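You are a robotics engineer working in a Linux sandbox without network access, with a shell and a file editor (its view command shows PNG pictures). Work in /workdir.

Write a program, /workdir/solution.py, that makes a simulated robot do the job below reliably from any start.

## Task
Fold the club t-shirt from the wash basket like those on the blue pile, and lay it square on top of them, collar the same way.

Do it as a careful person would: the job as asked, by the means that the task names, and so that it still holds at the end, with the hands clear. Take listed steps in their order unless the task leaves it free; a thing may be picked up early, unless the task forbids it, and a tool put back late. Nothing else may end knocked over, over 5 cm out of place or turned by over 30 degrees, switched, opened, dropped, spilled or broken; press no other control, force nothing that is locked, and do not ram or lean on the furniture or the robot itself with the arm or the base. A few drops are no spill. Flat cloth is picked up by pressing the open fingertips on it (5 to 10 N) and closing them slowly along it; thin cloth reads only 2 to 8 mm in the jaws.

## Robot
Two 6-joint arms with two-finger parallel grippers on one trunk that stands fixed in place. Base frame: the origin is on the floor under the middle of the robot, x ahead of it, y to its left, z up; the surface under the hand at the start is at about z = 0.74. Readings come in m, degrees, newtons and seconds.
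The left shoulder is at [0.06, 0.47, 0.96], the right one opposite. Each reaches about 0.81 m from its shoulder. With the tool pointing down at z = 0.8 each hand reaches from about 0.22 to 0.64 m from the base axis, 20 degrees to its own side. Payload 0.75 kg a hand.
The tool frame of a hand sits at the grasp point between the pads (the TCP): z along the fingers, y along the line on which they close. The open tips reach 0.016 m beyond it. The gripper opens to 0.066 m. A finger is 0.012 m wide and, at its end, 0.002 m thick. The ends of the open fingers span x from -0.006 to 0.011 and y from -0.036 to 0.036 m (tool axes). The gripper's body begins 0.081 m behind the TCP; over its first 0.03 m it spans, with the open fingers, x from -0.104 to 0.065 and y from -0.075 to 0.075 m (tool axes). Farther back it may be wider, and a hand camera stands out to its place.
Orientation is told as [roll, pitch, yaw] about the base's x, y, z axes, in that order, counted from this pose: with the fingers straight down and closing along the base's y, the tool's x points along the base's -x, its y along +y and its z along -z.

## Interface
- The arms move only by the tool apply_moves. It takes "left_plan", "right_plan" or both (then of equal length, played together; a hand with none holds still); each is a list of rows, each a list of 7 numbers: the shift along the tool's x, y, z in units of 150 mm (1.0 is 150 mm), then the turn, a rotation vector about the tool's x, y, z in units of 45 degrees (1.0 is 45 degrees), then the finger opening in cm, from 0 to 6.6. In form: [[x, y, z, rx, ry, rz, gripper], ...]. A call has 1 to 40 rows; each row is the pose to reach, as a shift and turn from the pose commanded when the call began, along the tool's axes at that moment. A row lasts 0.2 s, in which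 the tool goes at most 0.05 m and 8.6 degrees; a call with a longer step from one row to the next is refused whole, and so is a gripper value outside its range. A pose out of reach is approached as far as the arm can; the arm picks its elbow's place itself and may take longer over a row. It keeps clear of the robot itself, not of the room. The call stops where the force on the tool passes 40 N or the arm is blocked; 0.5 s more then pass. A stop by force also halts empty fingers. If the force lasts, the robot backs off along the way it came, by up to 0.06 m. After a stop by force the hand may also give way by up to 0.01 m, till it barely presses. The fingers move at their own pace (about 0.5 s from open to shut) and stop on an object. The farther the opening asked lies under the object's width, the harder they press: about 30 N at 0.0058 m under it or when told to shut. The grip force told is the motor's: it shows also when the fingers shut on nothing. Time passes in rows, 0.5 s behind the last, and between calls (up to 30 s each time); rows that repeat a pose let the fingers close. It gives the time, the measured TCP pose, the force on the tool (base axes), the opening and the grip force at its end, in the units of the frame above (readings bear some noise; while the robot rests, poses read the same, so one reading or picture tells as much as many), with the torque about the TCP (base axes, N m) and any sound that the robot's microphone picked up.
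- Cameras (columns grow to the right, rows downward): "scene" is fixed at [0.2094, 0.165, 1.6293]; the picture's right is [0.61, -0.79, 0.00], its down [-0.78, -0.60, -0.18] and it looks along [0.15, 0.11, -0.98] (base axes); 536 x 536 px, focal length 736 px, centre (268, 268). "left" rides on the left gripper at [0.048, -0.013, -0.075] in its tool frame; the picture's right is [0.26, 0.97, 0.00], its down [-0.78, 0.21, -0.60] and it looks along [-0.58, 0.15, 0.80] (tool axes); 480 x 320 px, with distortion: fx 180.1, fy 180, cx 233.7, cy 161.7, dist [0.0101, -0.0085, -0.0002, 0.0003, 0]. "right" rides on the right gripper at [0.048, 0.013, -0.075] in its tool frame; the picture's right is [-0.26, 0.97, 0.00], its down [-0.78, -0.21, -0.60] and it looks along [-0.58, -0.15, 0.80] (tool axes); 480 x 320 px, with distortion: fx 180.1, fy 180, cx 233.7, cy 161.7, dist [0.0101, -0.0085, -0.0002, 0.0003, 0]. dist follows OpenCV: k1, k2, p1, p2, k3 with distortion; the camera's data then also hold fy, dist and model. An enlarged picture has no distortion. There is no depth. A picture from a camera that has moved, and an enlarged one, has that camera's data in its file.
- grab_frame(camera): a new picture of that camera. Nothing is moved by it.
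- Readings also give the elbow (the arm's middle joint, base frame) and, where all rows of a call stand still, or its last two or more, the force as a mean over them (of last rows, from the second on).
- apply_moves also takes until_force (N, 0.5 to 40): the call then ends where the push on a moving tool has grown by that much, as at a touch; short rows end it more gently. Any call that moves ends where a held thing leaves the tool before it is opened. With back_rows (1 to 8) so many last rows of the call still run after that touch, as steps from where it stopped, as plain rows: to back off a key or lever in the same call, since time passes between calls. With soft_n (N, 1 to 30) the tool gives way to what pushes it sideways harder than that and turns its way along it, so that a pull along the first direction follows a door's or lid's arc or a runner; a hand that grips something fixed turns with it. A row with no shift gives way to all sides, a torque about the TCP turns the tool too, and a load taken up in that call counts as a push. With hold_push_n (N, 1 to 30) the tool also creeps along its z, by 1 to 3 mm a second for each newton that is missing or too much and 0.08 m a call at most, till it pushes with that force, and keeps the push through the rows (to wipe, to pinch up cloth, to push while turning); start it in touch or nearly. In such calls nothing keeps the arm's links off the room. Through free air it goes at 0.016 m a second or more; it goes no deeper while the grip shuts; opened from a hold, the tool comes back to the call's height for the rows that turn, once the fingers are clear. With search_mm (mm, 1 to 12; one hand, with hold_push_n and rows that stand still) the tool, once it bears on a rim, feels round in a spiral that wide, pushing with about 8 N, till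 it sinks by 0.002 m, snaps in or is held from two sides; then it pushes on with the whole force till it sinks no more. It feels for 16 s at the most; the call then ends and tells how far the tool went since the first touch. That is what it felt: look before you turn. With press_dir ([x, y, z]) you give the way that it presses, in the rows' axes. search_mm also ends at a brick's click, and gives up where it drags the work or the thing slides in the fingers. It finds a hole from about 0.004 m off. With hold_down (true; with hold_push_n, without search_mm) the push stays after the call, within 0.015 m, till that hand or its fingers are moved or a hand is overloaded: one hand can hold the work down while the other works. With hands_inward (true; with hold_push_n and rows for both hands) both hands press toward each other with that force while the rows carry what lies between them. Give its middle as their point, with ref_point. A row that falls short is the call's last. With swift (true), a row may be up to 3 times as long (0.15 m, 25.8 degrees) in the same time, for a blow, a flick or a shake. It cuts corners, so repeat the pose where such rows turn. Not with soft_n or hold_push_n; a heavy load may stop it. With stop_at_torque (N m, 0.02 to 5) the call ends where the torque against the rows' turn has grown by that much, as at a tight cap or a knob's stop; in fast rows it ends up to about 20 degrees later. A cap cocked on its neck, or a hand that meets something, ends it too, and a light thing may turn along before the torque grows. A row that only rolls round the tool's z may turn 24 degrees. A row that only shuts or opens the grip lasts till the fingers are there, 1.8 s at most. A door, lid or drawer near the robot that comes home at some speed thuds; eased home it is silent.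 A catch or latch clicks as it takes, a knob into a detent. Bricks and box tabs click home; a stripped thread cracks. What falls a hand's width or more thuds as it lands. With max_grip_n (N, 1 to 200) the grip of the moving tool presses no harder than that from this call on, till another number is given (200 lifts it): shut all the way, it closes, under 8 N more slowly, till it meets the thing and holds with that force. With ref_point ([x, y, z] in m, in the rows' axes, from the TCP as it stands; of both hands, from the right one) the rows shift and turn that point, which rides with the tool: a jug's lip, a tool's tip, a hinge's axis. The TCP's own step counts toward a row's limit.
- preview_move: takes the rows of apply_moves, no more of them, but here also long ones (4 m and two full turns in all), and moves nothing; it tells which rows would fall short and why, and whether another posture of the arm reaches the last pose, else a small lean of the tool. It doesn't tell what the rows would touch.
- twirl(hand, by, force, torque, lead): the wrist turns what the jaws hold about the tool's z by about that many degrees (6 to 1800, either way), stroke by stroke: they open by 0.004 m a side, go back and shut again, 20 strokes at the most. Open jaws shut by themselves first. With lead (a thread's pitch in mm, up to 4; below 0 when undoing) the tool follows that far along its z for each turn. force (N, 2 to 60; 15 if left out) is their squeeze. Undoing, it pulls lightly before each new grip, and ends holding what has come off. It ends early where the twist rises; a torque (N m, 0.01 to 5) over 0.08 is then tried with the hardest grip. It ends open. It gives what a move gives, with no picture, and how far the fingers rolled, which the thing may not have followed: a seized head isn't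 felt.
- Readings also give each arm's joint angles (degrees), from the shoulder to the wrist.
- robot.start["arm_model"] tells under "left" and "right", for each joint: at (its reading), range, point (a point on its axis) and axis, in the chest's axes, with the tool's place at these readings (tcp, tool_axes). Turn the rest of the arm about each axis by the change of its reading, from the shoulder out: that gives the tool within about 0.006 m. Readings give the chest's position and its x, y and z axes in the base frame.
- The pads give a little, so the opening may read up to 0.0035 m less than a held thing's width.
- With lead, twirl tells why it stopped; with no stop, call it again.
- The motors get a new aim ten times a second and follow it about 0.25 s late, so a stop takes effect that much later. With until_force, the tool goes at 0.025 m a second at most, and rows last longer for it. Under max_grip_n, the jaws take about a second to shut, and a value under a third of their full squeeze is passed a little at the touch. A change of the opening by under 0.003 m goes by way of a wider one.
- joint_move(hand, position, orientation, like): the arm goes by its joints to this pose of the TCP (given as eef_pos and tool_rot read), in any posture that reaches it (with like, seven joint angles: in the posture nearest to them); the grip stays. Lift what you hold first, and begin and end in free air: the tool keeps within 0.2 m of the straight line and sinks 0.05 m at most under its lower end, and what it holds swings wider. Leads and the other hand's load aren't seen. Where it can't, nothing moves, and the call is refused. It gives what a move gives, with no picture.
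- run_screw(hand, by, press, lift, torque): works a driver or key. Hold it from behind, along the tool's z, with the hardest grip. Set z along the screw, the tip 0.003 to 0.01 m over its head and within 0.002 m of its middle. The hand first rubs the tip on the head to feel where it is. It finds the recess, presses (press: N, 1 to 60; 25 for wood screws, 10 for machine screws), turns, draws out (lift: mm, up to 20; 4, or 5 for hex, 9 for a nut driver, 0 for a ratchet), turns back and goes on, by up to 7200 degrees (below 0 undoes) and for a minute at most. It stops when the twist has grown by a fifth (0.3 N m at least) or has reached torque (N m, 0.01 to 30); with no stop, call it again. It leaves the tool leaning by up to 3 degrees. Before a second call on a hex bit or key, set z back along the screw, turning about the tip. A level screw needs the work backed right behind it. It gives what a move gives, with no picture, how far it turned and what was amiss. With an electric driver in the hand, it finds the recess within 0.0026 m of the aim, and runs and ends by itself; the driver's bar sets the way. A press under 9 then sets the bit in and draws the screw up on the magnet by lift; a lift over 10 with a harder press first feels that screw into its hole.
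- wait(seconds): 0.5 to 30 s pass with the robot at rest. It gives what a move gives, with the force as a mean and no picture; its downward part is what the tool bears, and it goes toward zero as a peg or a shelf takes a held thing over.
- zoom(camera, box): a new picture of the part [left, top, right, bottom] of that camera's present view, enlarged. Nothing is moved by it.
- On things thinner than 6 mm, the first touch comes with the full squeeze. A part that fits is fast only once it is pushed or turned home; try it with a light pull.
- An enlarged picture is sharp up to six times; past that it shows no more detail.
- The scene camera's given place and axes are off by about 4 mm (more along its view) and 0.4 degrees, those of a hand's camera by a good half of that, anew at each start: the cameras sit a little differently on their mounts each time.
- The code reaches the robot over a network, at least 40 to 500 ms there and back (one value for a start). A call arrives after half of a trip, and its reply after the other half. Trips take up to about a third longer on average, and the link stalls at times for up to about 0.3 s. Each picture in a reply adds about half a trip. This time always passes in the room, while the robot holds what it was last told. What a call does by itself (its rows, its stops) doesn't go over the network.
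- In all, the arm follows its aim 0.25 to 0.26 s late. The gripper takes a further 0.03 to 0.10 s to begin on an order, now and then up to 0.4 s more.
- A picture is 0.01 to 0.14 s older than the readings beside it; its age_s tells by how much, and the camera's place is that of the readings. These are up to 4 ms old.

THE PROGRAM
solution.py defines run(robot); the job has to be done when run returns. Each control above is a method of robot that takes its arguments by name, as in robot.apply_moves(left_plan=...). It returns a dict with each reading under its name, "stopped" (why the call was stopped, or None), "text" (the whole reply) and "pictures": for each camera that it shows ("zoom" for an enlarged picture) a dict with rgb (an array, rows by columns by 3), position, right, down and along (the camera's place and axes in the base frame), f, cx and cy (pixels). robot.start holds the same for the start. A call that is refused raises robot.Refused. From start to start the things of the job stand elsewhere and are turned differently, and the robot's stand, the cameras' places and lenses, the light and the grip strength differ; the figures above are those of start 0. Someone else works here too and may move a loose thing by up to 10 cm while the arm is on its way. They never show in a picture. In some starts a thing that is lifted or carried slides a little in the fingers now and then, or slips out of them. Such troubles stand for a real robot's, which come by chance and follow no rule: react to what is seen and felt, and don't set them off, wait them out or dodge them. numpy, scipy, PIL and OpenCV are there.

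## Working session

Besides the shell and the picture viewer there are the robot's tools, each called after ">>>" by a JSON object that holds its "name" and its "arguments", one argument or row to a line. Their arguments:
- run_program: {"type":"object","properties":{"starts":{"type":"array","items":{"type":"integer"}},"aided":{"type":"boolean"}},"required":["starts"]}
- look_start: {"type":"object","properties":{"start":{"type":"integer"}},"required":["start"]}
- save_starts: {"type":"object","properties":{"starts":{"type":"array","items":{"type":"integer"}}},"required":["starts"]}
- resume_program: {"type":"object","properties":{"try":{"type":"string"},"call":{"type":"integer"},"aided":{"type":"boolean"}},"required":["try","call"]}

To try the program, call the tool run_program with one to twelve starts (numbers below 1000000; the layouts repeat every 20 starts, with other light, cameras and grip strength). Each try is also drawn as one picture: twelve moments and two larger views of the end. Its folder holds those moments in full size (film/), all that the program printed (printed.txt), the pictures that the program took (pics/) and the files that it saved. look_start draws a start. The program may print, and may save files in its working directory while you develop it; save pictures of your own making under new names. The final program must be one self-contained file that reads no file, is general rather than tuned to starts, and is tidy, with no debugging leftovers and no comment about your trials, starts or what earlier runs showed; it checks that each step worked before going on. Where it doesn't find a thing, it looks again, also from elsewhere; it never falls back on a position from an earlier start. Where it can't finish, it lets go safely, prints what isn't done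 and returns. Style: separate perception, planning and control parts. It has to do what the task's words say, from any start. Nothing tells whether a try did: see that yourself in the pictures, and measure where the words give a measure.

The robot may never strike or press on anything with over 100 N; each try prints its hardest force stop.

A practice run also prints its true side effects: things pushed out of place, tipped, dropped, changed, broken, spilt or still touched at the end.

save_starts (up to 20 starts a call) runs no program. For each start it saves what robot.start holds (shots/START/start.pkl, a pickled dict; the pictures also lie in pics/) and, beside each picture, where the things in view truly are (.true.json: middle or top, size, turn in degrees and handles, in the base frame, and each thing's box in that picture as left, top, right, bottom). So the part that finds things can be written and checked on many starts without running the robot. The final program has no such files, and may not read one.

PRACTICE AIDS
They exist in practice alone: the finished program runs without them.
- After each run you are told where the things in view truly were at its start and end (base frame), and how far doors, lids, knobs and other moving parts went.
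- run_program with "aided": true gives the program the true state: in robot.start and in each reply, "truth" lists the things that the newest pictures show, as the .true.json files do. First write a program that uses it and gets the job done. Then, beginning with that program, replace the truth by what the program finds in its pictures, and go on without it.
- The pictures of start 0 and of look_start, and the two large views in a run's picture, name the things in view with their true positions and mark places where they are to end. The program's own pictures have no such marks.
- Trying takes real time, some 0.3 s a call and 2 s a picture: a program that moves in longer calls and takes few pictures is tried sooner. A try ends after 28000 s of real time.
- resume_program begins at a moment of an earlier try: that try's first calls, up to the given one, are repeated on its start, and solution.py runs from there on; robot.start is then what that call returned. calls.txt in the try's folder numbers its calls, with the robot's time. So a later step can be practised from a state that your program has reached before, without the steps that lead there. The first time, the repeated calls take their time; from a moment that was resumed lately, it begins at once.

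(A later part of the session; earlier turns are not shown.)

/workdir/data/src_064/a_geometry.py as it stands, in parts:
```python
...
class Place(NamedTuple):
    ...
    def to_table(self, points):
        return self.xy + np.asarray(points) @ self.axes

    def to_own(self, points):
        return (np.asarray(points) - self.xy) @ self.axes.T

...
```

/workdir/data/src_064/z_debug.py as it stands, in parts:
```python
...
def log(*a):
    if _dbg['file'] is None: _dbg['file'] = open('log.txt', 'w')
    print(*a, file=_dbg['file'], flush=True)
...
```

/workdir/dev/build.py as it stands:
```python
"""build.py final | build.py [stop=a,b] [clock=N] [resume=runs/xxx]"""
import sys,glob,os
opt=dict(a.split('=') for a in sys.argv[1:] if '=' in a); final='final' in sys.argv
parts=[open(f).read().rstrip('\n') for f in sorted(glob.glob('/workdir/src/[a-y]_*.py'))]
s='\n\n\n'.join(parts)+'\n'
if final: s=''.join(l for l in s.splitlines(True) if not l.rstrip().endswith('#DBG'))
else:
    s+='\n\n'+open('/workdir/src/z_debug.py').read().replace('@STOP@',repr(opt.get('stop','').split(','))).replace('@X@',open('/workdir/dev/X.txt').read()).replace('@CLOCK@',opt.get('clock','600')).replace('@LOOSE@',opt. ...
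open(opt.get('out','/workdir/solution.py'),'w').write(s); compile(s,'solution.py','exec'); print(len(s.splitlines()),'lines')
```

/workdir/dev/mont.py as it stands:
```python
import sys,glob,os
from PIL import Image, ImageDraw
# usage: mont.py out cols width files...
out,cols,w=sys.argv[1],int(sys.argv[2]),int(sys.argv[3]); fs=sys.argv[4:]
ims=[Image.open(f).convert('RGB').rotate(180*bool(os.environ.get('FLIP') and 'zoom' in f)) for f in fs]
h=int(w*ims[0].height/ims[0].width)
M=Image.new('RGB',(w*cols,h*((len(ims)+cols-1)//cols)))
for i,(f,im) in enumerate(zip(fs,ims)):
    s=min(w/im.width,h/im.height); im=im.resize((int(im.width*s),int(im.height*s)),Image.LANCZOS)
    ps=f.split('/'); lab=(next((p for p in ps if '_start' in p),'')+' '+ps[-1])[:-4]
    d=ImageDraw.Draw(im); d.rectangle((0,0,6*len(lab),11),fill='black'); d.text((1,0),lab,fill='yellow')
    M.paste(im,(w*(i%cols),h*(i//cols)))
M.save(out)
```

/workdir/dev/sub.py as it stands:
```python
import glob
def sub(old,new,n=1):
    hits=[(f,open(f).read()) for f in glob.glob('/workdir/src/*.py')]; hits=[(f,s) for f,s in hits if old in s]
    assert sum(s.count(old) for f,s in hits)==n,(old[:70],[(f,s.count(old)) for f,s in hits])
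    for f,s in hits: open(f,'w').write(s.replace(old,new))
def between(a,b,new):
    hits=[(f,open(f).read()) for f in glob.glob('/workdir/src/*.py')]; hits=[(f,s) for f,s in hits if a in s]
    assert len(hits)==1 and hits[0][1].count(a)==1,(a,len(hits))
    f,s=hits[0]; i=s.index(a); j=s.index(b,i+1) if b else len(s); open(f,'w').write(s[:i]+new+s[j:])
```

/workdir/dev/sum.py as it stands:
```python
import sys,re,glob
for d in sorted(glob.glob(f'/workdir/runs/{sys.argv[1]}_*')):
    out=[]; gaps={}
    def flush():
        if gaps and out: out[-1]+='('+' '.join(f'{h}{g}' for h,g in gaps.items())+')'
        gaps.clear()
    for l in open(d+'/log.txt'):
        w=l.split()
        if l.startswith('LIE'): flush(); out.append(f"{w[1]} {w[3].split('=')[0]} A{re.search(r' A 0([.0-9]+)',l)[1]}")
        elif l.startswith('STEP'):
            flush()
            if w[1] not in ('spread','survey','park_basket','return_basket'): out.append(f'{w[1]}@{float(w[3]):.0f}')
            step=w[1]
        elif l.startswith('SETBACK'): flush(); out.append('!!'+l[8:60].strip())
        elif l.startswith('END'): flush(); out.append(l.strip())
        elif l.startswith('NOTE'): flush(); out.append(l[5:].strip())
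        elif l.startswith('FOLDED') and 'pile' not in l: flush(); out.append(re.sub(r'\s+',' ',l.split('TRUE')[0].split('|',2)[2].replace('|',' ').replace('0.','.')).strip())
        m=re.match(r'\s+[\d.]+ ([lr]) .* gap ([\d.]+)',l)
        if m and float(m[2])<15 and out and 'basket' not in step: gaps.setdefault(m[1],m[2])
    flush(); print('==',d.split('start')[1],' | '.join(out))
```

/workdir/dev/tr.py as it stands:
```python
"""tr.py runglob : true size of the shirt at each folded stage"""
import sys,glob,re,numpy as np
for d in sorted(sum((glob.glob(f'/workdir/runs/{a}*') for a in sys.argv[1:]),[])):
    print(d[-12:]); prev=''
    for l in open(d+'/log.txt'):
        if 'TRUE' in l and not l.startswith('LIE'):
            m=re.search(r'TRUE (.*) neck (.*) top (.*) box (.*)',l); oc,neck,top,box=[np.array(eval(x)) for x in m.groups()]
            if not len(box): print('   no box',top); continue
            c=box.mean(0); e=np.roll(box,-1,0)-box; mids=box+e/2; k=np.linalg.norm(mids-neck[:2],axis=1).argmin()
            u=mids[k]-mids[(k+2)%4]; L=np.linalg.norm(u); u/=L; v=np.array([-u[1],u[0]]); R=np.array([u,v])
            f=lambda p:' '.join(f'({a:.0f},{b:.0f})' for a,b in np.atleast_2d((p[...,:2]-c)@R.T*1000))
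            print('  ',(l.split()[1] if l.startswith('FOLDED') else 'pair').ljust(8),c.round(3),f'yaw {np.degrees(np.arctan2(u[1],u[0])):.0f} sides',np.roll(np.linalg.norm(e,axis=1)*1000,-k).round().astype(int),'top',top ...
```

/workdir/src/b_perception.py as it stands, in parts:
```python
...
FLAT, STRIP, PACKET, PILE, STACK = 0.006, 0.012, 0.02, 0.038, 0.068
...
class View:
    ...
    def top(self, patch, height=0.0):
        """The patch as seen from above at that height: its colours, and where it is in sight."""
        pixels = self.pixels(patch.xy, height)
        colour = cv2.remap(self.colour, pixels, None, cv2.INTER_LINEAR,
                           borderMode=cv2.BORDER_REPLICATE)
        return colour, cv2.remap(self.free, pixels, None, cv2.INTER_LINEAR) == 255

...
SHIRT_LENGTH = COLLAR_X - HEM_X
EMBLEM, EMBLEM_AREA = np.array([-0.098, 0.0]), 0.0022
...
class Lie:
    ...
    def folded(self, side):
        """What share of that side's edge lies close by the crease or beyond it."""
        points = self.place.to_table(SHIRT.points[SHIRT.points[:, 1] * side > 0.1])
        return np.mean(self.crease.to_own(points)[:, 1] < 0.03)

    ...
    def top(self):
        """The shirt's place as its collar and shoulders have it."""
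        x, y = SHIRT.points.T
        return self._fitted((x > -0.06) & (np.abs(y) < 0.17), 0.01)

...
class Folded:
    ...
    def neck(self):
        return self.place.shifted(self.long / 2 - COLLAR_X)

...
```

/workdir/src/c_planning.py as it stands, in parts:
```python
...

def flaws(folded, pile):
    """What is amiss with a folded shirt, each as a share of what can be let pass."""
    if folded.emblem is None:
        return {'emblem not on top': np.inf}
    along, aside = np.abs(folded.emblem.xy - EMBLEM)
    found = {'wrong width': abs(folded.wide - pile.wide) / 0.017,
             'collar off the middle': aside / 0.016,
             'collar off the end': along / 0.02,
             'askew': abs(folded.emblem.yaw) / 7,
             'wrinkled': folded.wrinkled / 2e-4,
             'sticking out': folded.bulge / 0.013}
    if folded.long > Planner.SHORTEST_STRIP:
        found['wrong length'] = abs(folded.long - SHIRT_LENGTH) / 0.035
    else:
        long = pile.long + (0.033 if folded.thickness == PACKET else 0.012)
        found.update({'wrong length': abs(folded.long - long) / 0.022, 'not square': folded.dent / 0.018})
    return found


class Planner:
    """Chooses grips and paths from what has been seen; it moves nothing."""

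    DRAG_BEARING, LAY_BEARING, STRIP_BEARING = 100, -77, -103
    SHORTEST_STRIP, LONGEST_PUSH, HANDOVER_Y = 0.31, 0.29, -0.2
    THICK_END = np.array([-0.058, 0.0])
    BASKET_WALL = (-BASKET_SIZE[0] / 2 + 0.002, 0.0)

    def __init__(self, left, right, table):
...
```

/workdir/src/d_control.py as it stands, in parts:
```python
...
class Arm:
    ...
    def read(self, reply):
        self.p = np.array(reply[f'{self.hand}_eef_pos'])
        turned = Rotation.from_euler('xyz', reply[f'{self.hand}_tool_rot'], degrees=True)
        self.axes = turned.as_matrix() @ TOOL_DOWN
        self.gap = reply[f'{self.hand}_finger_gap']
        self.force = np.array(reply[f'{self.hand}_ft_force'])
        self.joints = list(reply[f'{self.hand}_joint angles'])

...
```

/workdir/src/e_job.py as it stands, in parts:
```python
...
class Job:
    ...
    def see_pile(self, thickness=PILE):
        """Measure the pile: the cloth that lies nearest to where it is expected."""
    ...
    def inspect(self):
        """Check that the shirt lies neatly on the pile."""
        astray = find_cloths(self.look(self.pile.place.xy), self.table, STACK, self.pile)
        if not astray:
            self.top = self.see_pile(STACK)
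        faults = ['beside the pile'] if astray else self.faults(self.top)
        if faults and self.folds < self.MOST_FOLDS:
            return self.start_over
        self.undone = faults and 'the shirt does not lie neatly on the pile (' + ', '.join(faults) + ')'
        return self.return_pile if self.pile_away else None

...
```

View /tmp/m.png

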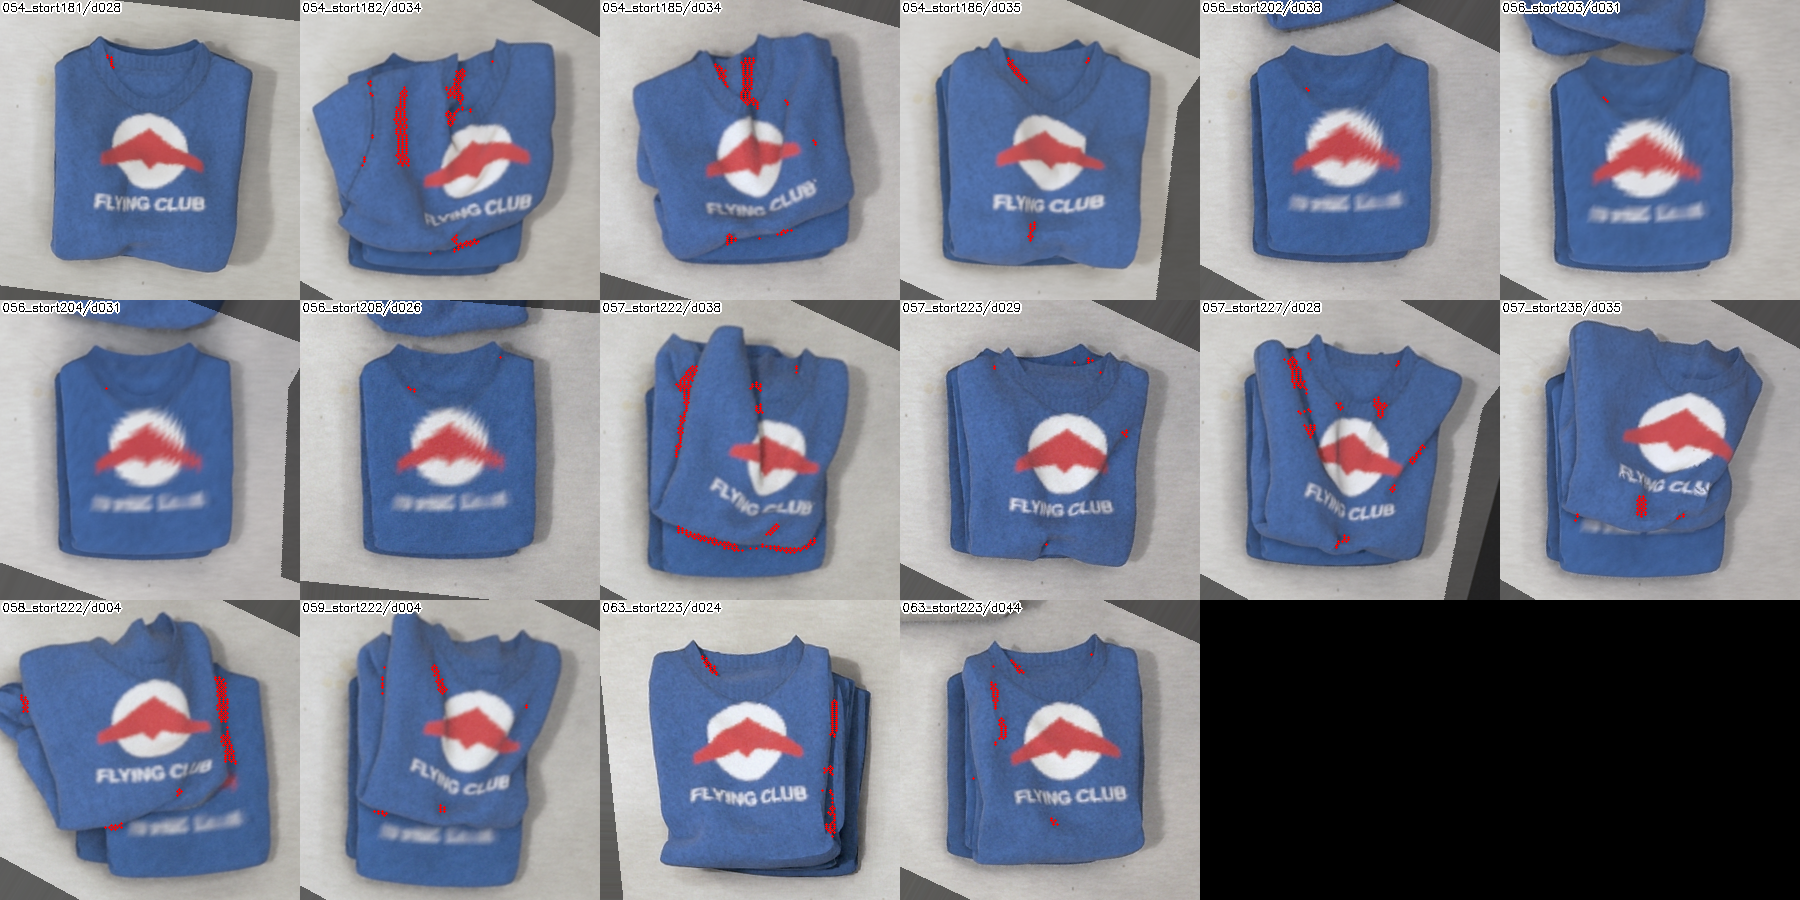

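```bash
cd /workdir/dev; cat > /tmp/p.py <<'EOF'
from sub import *
between("def flaws(folded, pile):", "class Planner:", '''def flaws(folded, pile):
    """What is amiss with a folded shirt, each as a share of what can be let pass."""
    if folded.emblem is None:
        return {'emblem not on top': np.inf}
    along, aside = np.abs(folded.emblem.xy - EMBLEM)
    longer, wider = folded.long - pile.long, folded.wide - pile.wide
    found = {'wrong width': abs(wider + 0.002) / 0.017,
             'collar off the middle': aside / 0.016,
             'collar off the end': along / 0.02,
             'askew': abs(folded.emblem.yaw) / 8,
             'wrinkled': folded.wrinkled / 2e-4,
             'sticking out': folded.bulge / 0.013,
             'not square': folded.dent / 0.02}
    if folded.thickness == STACK:
        found.update({'wrong length': abs(longer - 0.012) / 0.024, 'wrong width': abs(wider - 0.012) / 0.023,
                      'collar off the middle': aside / 0.02})
    elif folded.thickness == PACKET:
        found.update({'wrong length': abs(longer - 0.033) / 0.022, 'sticking out': folded.bulge / 0.02})
    else:
        found['wrong length'] = abs(folded.long - SHIRT_LENGTH) / 0.035
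    return found


''')
sub("""            self.top = self.see_pile(STACK)
""", """            self.top = self.see_pile(STACK)
            if self.top.emblem: log('NOTE', 'on pile', (1000 * (self.pile.neck.to_own(self.top.neck.to_table(self.top.emblem.xy)) - EMBLEM)).round())  #DBG
""")
EOF
python3 -c "exec(open('/tmp/p.py').read())"; cd ..; python3 dev/build.py clock=480 loose=2; python3 -W ignore dev/mock2.py 13 | tail -1
```

```text
2056 lines
13 state 8 time 346 basket [ 0.008 -0.002] pile [0.001 0.004] 0 slip 0.015
```

>>> {"name": "run_program", "arguments": {
  "starts": [260,262,264,269,270,273],
  "aided": true
}}

```text
start 260: the program ran to its end; ended at 488 s after 251 calls; force stops 0; side effects: none; picture: runs/065_start260/film.png
truly, at the start (base frame, m): blue club t-shirt middle [0.428, 0.219, 0.776], its own corners (two of the hem, then the upper outer ends) [[0.397, 0.19, 0.746], [0.416, 0.246, 0.745], [0.411, 0.309, 0.745], [0.458, 0.166, 0.745]], the middle of its top edge [0.451, 0.279, 0.769], 19% lying open; wash basket middle [0.419, 0.222, 0.77], turned -99.0 degrees
truly, at the end (base frame, m): blue club t-shirt middle [0.497, -0.156, 0.745], its own corners (two of the hem, then the upper outer ends) [[0.563, 0.09, 0.742], [0.288, -0.026, 0.745], [0.337, -0.348, 0.742], [0.565, -0.228, 0.747]], the middle of its top edge [0.597, -0.332, 0.742], 82% lying open; wash basket middle [0.698, -0.66, 0.77], turned -91.0 degrees; folded blue t-shirt middle [0.433, -0.588, 0.771], turned -89.0 degrees; folded blue t-shirt middle [0.431, -0.585, 0.75], turned -91.0 degrees

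start 262: the program ran to its end; ended at 502 s after 356 calls; force stops 0; side effects: none; picture: runs/065_start262/film.png
truly, at the start (base frame, m): blue club t-shirt middle [0.466, -0.097, 0.776], its own corners (two of the hem, then the upper outer ends) [[0.449, -0.136, 0.746], [0.445, -0.078, 0.745], [0.414, -0.022, 0.745], [0.515, -0.134, 0.745]], the middle of its top edge [0.463, -0.033, 0.769], 20% lying open; wash basket middle [0.456, -0.098, 0.77], turned -75.0 degrees
truly, at the end (base frame, m): blue club t-shirt middle [0.398, -0.165, 0.754], its own corners (two of the hem, then the upper outer ends) [[0.373, -0.402, 0.748], [0.328, -0.32, 0.748], [0.344, 0.024, 0.762], [0.461, -0.183, 0.741]], the middle of its top edge [0.416, -0.03, 0.749], 39% lying open
truly, parts that move: second tool cabinet drawer slides from 0 (shut) to 375 (open) mm: 0 at the start, 0 to 0 on the way, 0 at the end

start 264: the program ran to its end; ended at 637 s after 471 calls; force stops 11, the hardest at 41 N; side effects: none; picture: runs/065_start264/film.png
truly, at the start (base frame, m): blue club t-shirt middle [0.426, -0.02, 0.776], its own corners (two of the hem, then the upper outer ends) [[0.389, -0.041, 0.746], [0.421, 0.009, 0.745], [0.43, 0.072, 0.745], [0.443, -0.079, 0.745]], the middle of its top edge [0.462, 0.033, 0.769], 19% lying open; wash basket middle [0.417, -0.015, 0.77], turned -112.0 degrees
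truly, at the end (base frame, m): blue club t-shirt middle [0.353, -0.769, 0.792], its own corners (two of the hem, then the upper outer ends) [[0.427, -0.771, 0.786], [0.409, -0.821, 0.789], [0.408, -0.704, 0.797], [0.419, -0.832, 0.788]], the middle of its top edge [0.481, -0.753, 0.783], 30% lying open
truly, parts that move: top tool cabinet drawer slides from 0 (shut) to 375 (open) mm: 0 at the start, 0 to 0 on the way, 0 at the end; second tool cabinet drawer slides from 0 (shut) to 375 (open) mm: 0 at the start, 0 to 0 on the way, 0 at the end; third tool cabinet drawer slides from 0 (shut) to 375 (open) mm: 0 at the start, 0 to 0 on the way, 0 at the end
return_pile: stopped in row 3 (left hand): the force on the tool passed its limit at 40 N (the readi
return_pile: stopped in row 3 (left hand): the force on the tool passed its limit at 40 N (the readi
return_pile: stopped in row 3 (left hand): the force on the tool passed its limit at 40 N (the readi
return_pile: stopped in row 3 (left hand): the force on the tool passed its limit at 40 N (the readi
return_pile: stopped in row 3 (left hand): the force on the tool passed its limit at 40 N (the readi
return_pile: stopped in row 3 (left hand): the force on the tool passed its limit at 40 N (the readi
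return_pile: stopped in row 3 (left hand): the force on the tool passed its limit at 40 N (the readi
return_pile: stopped in row 3 (left hand): the force on the tool passed its limit at 40 N (the readi
return_pile: stopped in row 2 (right hand): the force on the tool passed its limit at 40 N (the read
tidy_up: stopped in row 2 (right hand): the force on the tool passed its limit at 40 N (the readings
tidy_up: the fingers rode up on the pile
tidy_up: stopped in row 3 (right hand): the force on the tool passed its limit at 41 N (the readings

start 269: the program ran to its end; ended at 704 s after 534 calls; force stops 0; side effects: none; picture: runs/065_start269/film.png
truly, at the start (base frame, m): blue club t-shirt middle [0.454, 0.03, 0.776], its own corners (two of the hem, then the upper outer ends) [[0.437, -0.009, 0.746], [0.433, 0.05, 0.745], [0.402, 0.106, 0.745], [0.503, -0.007, 0.745]], the middle of its top edge [0.451, 0.094, 0.769], 20% lying open; wash basket middle [0.445, 0.029, 0.77], turned -75.0 degrees
truly, at the end (base frame, m): blue club t-shirt middle [0.362, -0.722, 0.787], its own corners (two of the hem, then the upper outer ends) [[0.439, -0.712, 0.79], [0.428, -0.774, 0.789], [0.41, -0.649, 0.798], [0.403, -0.767, 0.791]], the middle of its top edge [0.479, -0.713, 0.783], 27% lying open
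truly, parts that move: top tool cabinet drawer slides from 0 (shut) to 375 (open) mm: 0 at the start, 0 to 0 on the way, 0 at the end; second tool cabinet drawer slides from 0 (shut) to 375 (open) mm: 0 at the start, 0 to 0 on the way, 0 at the end; third tool cabinet drawer slides from 0 (shut) to 375 (open) mm: 0 at the start, 0 to 0 on the way, 0 at the end; fourth tool cabinet drawer slides from 0 (shut) to 375 (open) mm: 0 at the start, 0 to 0 on the way, 0 at the end
stack: stopped in row 2 (left hand): the arm was blocked (hand on the robot's body); the commanded p
inspect: the pile is not in sight
inspect: the pile is not in sight
inspect: the pile is not in sight
inspect: the pile is not in sight
inspect: the pile is not in sight
inspect: the pile is not in sight
inspect: the pile is not in sight
inspect: the pile is not in sight
inspect: the pile is not in sight

start 270: the program ran to its end; ended at 588 s after 383 calls; force stops 0; side effects: none; picture: runs/065_start270/film.png
truly, at the start (base frame, m): blue club t-shirt middle [0.462, 0.105, 0.776], its own corners (two of the hem, then the upper outer ends) [[0.43, 0.076, 0.746], [0.451, 0.132, 0.745], [0.448, 0.195, 0.745], [0.491, 0.05, 0.745]], the middle of its top edge [0.487, 0.164, 0.769], 20% lying open; wash basket middle [0.453, 0.108, 0.77], turned -100.0 degrees
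truly, at the end (base frame, m): blue club t-shirt middle [0.415, -0.681, 0.792], its own corners (two of the hem, then the upper outer ends) [[0.495, -0.677, 0.791], [0.487, -0.719, 0.79], [0.467, -0.629, 0.798], [0.457, -0.74, 0.791]], the middle of its top edge [0.537, -0.669, 0.783], 29% lying open
truly, parts that move: second tool cabinet drawer slides from 0 (shut) to 375 (open) mm: 0 at the start, 0 to 0 on the way, 0 at the end; third tool cabinet drawer slides from 0 (shut) to 375 (open) mm: 0 at the start, 0 to 0 on the way, 0 at the end
spread: a pinch came up empty

start 273: the program ran to its end; ended at 675 s after 372 calls; force stops 0; side effects: none; picture: runs/065_start273/film.png
truly, at the start (base frame, m): blue club t-shirt middle [0.398, -0.041, 0.776], its own corners (two of the hem, then the upper outer ends) [[0.369, -0.073, 0.746], [0.384, -0.015, 0.745], [0.373, 0.047, 0.745], [0.433, -0.091, 0.745]], the middle of its top edge [0.415, 0.021, 0.769], 20% lying open; wash basket middle [0.388, -0.039, 0.77], turned -94.0 degrees
truly, at the end (base frame, m): blue club t-shirt middle [0.413, -0.799, 0.793], its own corners (two of the hem, then the upper outer ends) [[0.481, -0.799, 0.79], [0.473, -0.822, 0.79], [0.452, -0.742, 0.799], [0.482, -0.847, 0.79]], the middle of its top edge [0.536, -0.798, 0.783], 28% lying open
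truly, parts that move: second tool cabinet drawer slides from 0 (shut) to 375 (open) mm: 0 at the start, 0 to 0 on the way, 0 at the end; third tool cabinet drawer slides from 0 (shut) to 375 (open) mm: 0 at the start, 0 to 0 on the way, 0 at the end
```

```bash
cd /workdir; python3 dev/sum.py 065 | sed 's/!!stopped in row . (\([a-z]*\) hand): the force on the tool/!!40N \1/g'; python3 dev/tr.py 065; python3 dev/mont.py /tmp/m.png 6 300 $(for s in 264 269 270 273; do ls runs/065_start$s/d*_strip.png | tail -1;  ls runs/065_start$s/d*_packet.png | tail -2; t=$(ls runs/065_start$s/d*_top.png | head -1); ls runs/065_start$s/d*_pair.png | awk -v t=$t '$0<t' | tail -1; echo $t;  ls runs/065_start$s/d*_{top,pair}.png | sort | tail -1; done)
```

```text
== 260 DRAG -0.30 A.045(r5.3) | ENDS 0.26 A.047(r4.0 l3.5) | SIDE+1 0.63 A.063(r3.2 l5.5) | DRAG 0.80 A.090(r4.0) | ENDS 0.14 A.047(r3.7 l3.5) | SIDE-1 0.54 A.068(r2.0 l2.5) | SIDE-1 0.49 A.109(r3.0 l5.0) | SIDE+1 0.59 A.084(r4.0 l6.0) | SIDE-1 0.73 A.105(r5.7 l2.2) | SIDE+1 1.00 A.121(r3.7 l3.2) | SIDE-1 0.99 A.121(r2.5 l3.5) | SIDE+1 1.01 A.124(r4.0 l2.0) | SIDE-1 0.85 A.109(r3.0 l2.5) | SIDE+1 0.84 A.118(r3.2 l2.2) | tidy_up@488 | END 487.5 the shirt is not folded on the pile
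== 262 DRAG -0.29 A.040(r3.3) | ENDS 0.27 A.053(r6.3 l3.3) | SIDE+1 1.06 A.097(r2.6 l2.6) | SIDE-1 0.74 A.129(r3.6 l2.3) | SIDE+1 1.09 A.123(r3.0 l2.6) | FOLD 1.05 A.131(r3.6 l4.0) | halve@206 | L .435 W .168 b .008 d .008 em [ -4 -14] 1 wr .0 | collar off the middle 0.9(l5.3 r7.3) | stage@229 | L .244 W .173 b .006 d .005 em [ -4 -14] 1 wr .0 | collar off the middle 0.9 | stage@254 | L .233 W .175 b .008 d .009 em [ 8 -20] -2 wr .0 | collar off the middle 1.2, wrong length 0.9 | fetch_pile@261 | push err [-31  14] 14.6 | push err [-3  5] 4.1 | push err [-1 -2] 2.8 | stack@334 | rel [281 -19] -2.9(l7.6 r6.6) | inspect@353 | L .100 W .184 b .028 d .006 em [ 3 -12] 0 wr .0 | on pile [-21. -11.] | sticking out 2.1, wrong length 5.5 | start_over@361(r3.0) | return_pile@389 | push err [ -9 -10] -3.5 | push err [  9 -12] 3.4 | push err [11 -7] 2.1 | push err [ 5 -9] -1.5 | DRAG -0.59 A.034(r6.3) | tidy_up@502 | END 502.3 the shirt is not folded on the pile
== 264 DRAG -0.17 A.052(r3.6) | SIDE+1 0.66 A.076(r4.3 l3.6) | SIDE-1 0.89 A.117(r3.4 l2.2) | SIDE+1 1.07 A.133(r3.4 l6.3) | FOLD 1.06 A.133(r4.1 l3.4) | halve@192 | L .438 W .161 b .007 d .008 em [-3 7] -0 wr .0 | wrong width 0.8(l6.2 r6.7) | stage@216 | L .251 W .172 b .005 d .007 em [-4 7] 0 wr .0 | fine | stage@240 | L .243 W .170 b .009 d .013 em [ 6 -1] -7 wr .0 | askew 0.9 | fetch_pile@246 | push err [18 24] -5.9 | push err [-3 -5] -1.1 | push err [-2 -9] 0.4 | stack@318 | rel [256   7] 0.4(l6.9 r6.6) | inspect@341 | L .222 W .175 b .011 d .008 em [ 8 11] 0 wr .0 | on pile [6. 5.] | sticking out 0.8 | return_pile@344 | !!40N left | return_pile@360 | !!40N left | return_pile@376 | !!40N left | return_pile@392 | !!40N left | return_pile@408 | !!40N left | return_pile@423 | !!40N left | return_pile@439 | !!40N left | return_pile@455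 | !!40N left | return_pile@470 | push err [ 3 -5] 1.5 | push err [-2 -4] -4.6 | push err [-9  2] -3.1 | !!40N right | tidy_up@546 | !!40N right | tidy_up@564 | !!the fingers rode up on the pile | tidy_up@583 | !!40N right | tidy_up@598 | END 635.3 []
== 269 DRAG -0.34 A.038(r3.2) | ENDS 0.42 A.063(r4.0 l6.8) | DRAG 0.49 A.061(r8.4) | ENDS 0.38 A.058(r2.8 l4.4) | SIDE+1 0.69 A.091(r4.4 l3.6) | SIDE-1 1.00 A.123(r3.2 l3.2) | SIDE+1 0.85 A.129(r3.2 l3.2) | FOLD 1.03 A.135(r3.6 l3.6) | halve@285 | L .442 W .174 b .004 d .004 em [-3 -8] 1 wr .0 | fine(l4.4 r4.4) | stage@307 | L .249 W .178 b .015 d .004 em [-3 -7] 2 wr .0 | fine | stage@334 | L .235 W .176 b .017 d .009 em [ 7 -9] 0 wr .0 | sticking out 0.8, wrong length 0.9 | fetch_pile@340 | push err [-16   4] 13.4 | push err [-10  11] 3.9 | push err [ 3 11] 1.3 | stack@413 | rel [296 -16] -2.4(l8.4 r8.0) | !!stopped in row 2 (left hand): the arm was blocked (h | stack@440 | inspect@459 | !!the pile is not in sight | inspect@477 | !!the pile is not in sight | inspect@494 | !!the pile is not in sight | inspect@512 | !!the pile is not in sight | inspect@528 | !!the pile is not in sight | inspect@545 | !!the pile is not in sight | inspect@562 | !!the pile is not in sight | inspect@579 | !!the pile is not in sight | inspect@596 | !!the pile is not in sight | tidy_up@613 | push err [-14 -14] 1.4 | push err [ 15 -25] 4.9 | push err [  5 -28] -0.7 | push err [ 1 -3] 0.6 | END 702.0 the shirt is not folded on the pile
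== 270 DRAG -0.29 A.049(r3.4) | ENDS 0.46 A.058(r6.8 l3.1) | DRAG -0.06 A.067(r0.0) | !!a pinch came up empty(r0.0) | SIDE+1 0.49 A.068(r4.1 l2.0) | SIDE+1 0.49 A.111(r5.8 l2.7) | SIDE-1 0.69 A.106(r3.7 l2.4) | SIDE+1 0.86 A.111(r5.8 l2.0) | SIDE-1 1.01 A.126(r3.7 l3.1) | SIDE+1 1.09 A.130(r3.7 l2.7) | FOLD 1.09 A.133(r3.7 l3.7) | halve@337 | L .434 W .168 b .004 d .008 em [-1 3] 0 wr .0 | fine(l4.1 r4.8) | stage@357 | L .243 W .173 b .015 d .006 em [-3 4] 2 wr .0 | sticking out 0.8 | stage@380 | L .227 W .171 b .017 d .014 em [15 1] -5 wr 1.2 | collar off the end 0.8, sticking out 0.8, wrong length 1.3 | fetch_pile@387 | push err [17  1] -6.2 | push err [3 0] -1.1 | push err [ 6 -4] 0.1 | stack@456 | rel [258   1] -0.5(l7.5 r6.8) | inspect@480 | L .210 W .178 b .005 d .010 em [6 7] 1 wr .0 | on pile [-12.   7.] | wrong length 1.0 | return_pile@483 | push err [ 6 -2] -0.3 | push err [-20 -16] -7.1 | push err [-5  0] -4.5 | inspect@549 | L .225 W .175 b .008 d .005 em [-2 7] -2 wr .0 | on pile [4. 8.] | fine | tidy_up@549 | END 587.0 []
== 273 DRAG -0.27 A.037(r4.3) | ENDS 0.20 A.054(r7.0 l5.6) | DRAG 0.41 A.051(r9.7) | ENDS 0.25 A.046(r5.4 l8.5) | ENDS 0.67 A.065(r4.8 l4.1) | SIDE+1 0.83 A.082(r3.6 l2.6) | SIDE-1 0.67 A.110(r6.6 l8.3) | SIDE+1 1.08 A.126(r3.6 l2.9) | FOLD 1.08 A.126(r4.3 l4.3) | halve@349 | L .435 W .165 b .009 d .011 em [-2 -2] -0 wr .0 | fine(l6.1 r7.5) | stage@377 | L .250 W .173 b .004 d .005 em [-1 -1] 2 wr .0 | fine | stage@406 | L .230 W .172 b .007 d .010 em [ 9 -2] 2 wr .0 | wrong length 1.1 | fetch_pile@414 | push err [-1 11] 4.6 | push err [0 6] 2.0 | push err [ 3 -1] -1.0 | stack@505 | rel [272   4] 1.0(l9.0 r6.6) | inspect@530 | L .214 W .174 b .008 d .010 em [10 0] 1 wr .0 | on pile [-2. -2.] | wrong length 0.8 | return_pile@533 | push err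 [-15  -5] -0.0 | push err [  7 -15] 3.0 | push err [ -2 -11] -0.9 | push err [ 1 -5] -1.3 | inspect@641 | L .226 W .176 b .006 d .015 em [ 6 -4] 2 wr .0 | on pile [ 7. -7.] | not square 0.8 | tidy_up@641 | END 672.2 []
065_start260
065_start262
   |strip   [ 0.379 -0.165] yaw -102 sides [178 401 156 417] top 0.766 neck (215,-10) H (-198,12) (-203,-24) S (130,76) (144,-45)
   |packet  [ 0.4   -0.071] yaw -99 sides [180 207 171 226] top 0.78 neck (120,-12) H (-65,27) (-66,-19) S (38,77) (47,-43)
   |packet  [ 0.622 -0.062] yaw 0 sides [180 206 171 229] top 0.78 neck (120,-12) H (-67,26) (-68,-20) S (37,76) (48,-43)
   pair     [ 0.622 -0.062] yaw 0 sides [180 206 171 229] top 0.78 neck (120,-12) H (-67,26) (-68,-20) S (37,76) (48,-43)
   |top     [ 0.323 -0.045] yaw 4 sides [187 198 172 215] top 0.819 neck (114,-14) H (66,13) (59,-39) S (37,71) (52,-43)
065_start264
   |strip   [ 0.381 -0.155] yaw -104 sides [177 420 155 416] top 0.762 neck (217,12) H (-200,-13) (-205,-20) S (137,59) (130,-68)
   |packet  [ 0.411 -0.054] yaw -102 sides [177 229 161 226] top 0.777 neck (123,12) H (-66,2) (-66,-23) S (46,64) (38,-68)
   |packet  [ 0.595 -0.049] yaw -0 sides [176 227 162 230] top 0.774 neck (122,11) H (-69,1) (-68,-24) S (45,63) (38,-70)
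   pair     [ 0.595 -0.049] yaw -0 sides [176 227 162 230] top 0.774 neck (122,11) H (-69,1) (-68,-24) S (45,63) (38,-70)
   |top     [ 0.333 -0.045] yaw -2 sides [186 211 164 229] top 0.814 neck (120,7) H (66,-10) (45,-59) S (48,57) (56,-70)
   pair     [ 0.333 -0.045] yaw -2 sides [186 211 164 229] top 0.814 neck (120,7) H (66,-10) (45,-59) S (48,57) (56,-70)
   pair     [ 0.333 -0.045] yaw -2 sides [186 211 164 229] top 0.814 neck (120,7) H (66,-10) (45,-59) S (48,57) (56,-70)
   pair     [ 0.333 -0.045] yaw -2 sides [186 211 164 229] top 0.814 neck (120,7) H (66,-10) (45,-59) S (48,57) (56,-70)
   pair     [ 0.333 -0.045] yaw -2 sides [186 211 164 229] top 0.814 neck (120,7) H (66,-10) (45,-59) S (48,57) (56,-70)
   pair     [ 0.333 -0.045] yaw -2 sides [186 211 164 229] top 0.814 neck (120,7) H (66,-10) (45,-59) S (48,57) (56,-70)
   pair     [ 0.333 -0.045] yaw -2 sides [186 211 164 229] top 0.814 neck (120,7) H (66,-10) (45,-59) S (48,57) (56,-70)
   pair     [ 0.333 -0.045] yaw -2 sides [186 211 164 229] top 0.814 neck (120,7) H (66,-10) (45,-59) S (48,57) (56,-70)
   pair     [ 0.333 -0.045] yaw -2 sides [186 211 164 229] top 0.814 neck (120,7) H (66,-10) (45,-59) S (48,57) (56,-70)
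   pair     [ 0.333 -0.045] yaw -2 sides [186 211 164 229] top 0.814 neck (120,7) H (66,-10) (45,-59) S (48,57) (56,-70)
   pair     [ 0.357 -0.192] yaw 5 sides [185 213 165 230] top 0.813 neck (121,8) H (66,-9) (47,-59) S (49,58) (56,-70)
   pair     [ 0.37  -0.408] yaw -7 sides [185 214 166 229] top 0.812 neck (120,8) H (65,-9) (46,-59) S (48,57) (56,-71)
   pair     [ 0.36  -0.602] yaw -5 sides [185 213 166 230] top 0.812 neck (121,7) H (66,-10) (46,-59) S (48,57) (56,-70)
   pair     [ 0.362 -0.614] yaw -3 sides [185 214 165 229] top 0.812 neck (120,7) H (66,-10) (46,-58) S (49,58) (57,-70)
   pair     [ 0.366 -0.681] yaw -0 sides [185 214 166 229] top 0.812 neck (121,8) H (66,-9) (46,-59) S (47,58) (56,-70)
   pair     [ 0.368 -0.764] yaw -2 sides [185 215 166 230] top 0.812 neck (121,8) H (67,-9) (46,-58) S (49,58) (57,-70)
   pair     [ 0.368 -0.764] yaw -2 sides [185 215 166 230] top 0.812 neck (121,8) H (67,-9) (46,-58) S (49,58) (57,-70)
065_start269
   |strip   [ 0.378 -0.171] yaw -104 sides [174 417 168 417] top 0.762 neck (215,0) H (-205,19) (-189,-29) S (138,69) (124,-54)
   |packet  [ 0.399 -0.078] yaw -100 sides [176 221 173 223] top 0.78 neck (118,-0) H (-84,21) (-70,-33) S (46,73) (28,-49)
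   |packet  [ 0.612 -0.059] yaw 1 sides [176 219 171 226] top 0.783 neck (119,-1) H (-85,21) (-72,-34) S (46,72) (28,-51)
   pair     [ 0.612 -0.059] yaw 1 sides [176 219 171 226] top 0.783 neck (119,-1) H (-85,21) (-72,-34) S (46,72) (28,-51)
065_start270
   |strip   [ 0.383 -0.159] yaw -102 sides [174 422 155 415] top 0.763 neck (218,10) H (-203,9) (-201,-7) S (138,50) (128,-65)
   |packet  [ 0.405 -0.069] yaw -104 sides [174 216 159 225] top 0.782 neck (120,9) H (-71,6) (-64,-22) S (40,51) (25,-65)
   |packet  [ 0.61 -0.05] yaw -1 sides [174 213 161 223] top 0.784 neck (118,9) H (-74,7) (-66,-21) S (40,50) (25,-65)
   pair     [ 0.61 -0.05] yaw -1 sides [174 213 161 223] top 0.784 neck (118,9) H (-74,7) (-66,-21) S (40,50) (25,-65)
   |top     [ 0.331 -0.042] yaw -1 sides [176 214 173 209] top 0.815 neck (112,10) H (74,3) (66,-39) S (43,51) (36,-59)
   pair     [ 0.331 -0.042] yaw -1 sides [176 214 173 209] top 0.815 neck (112,10) H (74,3) (66,-39) S (43,51) (36,-59)
   pair     [ 0.36  -0.195] yaw 5 sides [176 215 173 210] top 0.813 neck (112,10) H (75,4) (66,-38) S (44,50) (36,-59)
   pair     [ 0.396 -0.444] yaw -3 sides [176 215 173 209] top 0.813 neck (112,10) H (74,3) (66,-38) S (43,51) (36,-60)
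   pair     [ 0.418 -0.685] yaw -2 sides [176 215 173 209] top 0.812 neck (111,10) H (74,3) (66,-38) S (43,51) (36,-60)
   |top     [ 0.418 -0.685] yaw -2 sides [176 215 173 209] top 0.812 neck (111,10) H (74,3) (66,-38) S (43,51) (36,-60)
065_start273
   |strip   [ 0.377 -0.161] yaw -102 sides [181 412 149 418] top 0.763 neck (216,-5) H (-196,-8) (-203,-13) S (130,55) (146,-55)
   |packet  [ 0.404 -0.072] yaw -99 sides [181 220 162 222] top 0.779 neck (121,-6) H (-73,-2) (-74,-22) S (36,57) (49,-52)
   |packet  [ 0.62  -0.055] yaw 1 sides [181 217 162 226] top 0.781 neck (121,-6) H (-75,-2) (-76,-23) S (36,56) (50,-53)
   pair     [ 0.62  -0.055] yaw 1 sides [181 217 162 226] top 0.781 neck (121,-6) H (-75,-2) (-76,-23) S (36,56) (50,-53)
   |top     [ 0.336 -0.046] yaw 3 sides [186 209 174 216] top 0.818 neck (115,-6) H (60,-3) (51,-25) S (35,54) (58,-52)
   pair     [ 0.336 -0.046] yaw 3 sides [186 209 174 216] top 0.818 neck (115,-6) H (60,-3) (51,-25) S (35,54) (58,-52)
   pair     [ 0.344 -0.206] yaw 8 sides [184 210 173 217] top 0.818 neck (116,-6) H (60,-3) (51,-25) S (35,55) (59,-51)
   pair     [ 0.394 -0.414] yaw 10 sides [184 211 173 218] top 0.818 neck (115,-5) H (59,-2) (51,-25) S (34,55) (58,-51)
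   pair     [ 0.422 -0.615] yaw 3 sides [185 211 173 218] top 0.818 neck (115,-6) H (59,-3) (51,-26) S (35,55) (58,-52)
   pair     [ 0.42  -0.799] yaw 3 sides [184 211 173 219] top 0.817 neck (116,-5) H (61,-3) (51,-26) S (35,55) (59,-51)
   |top     [ 0.42  -0.799] yaw 3 sides [184 211 173 219] top 0.817 neck (116,-5) H (61,-3) (51,-26) S (35,55) (59,-51)ls: cannot access 'runs/065_start269/d*_top.png': No such file or directory
ls: cannot access 'runs/065_start269/d*_top.png': No such file or directory
```

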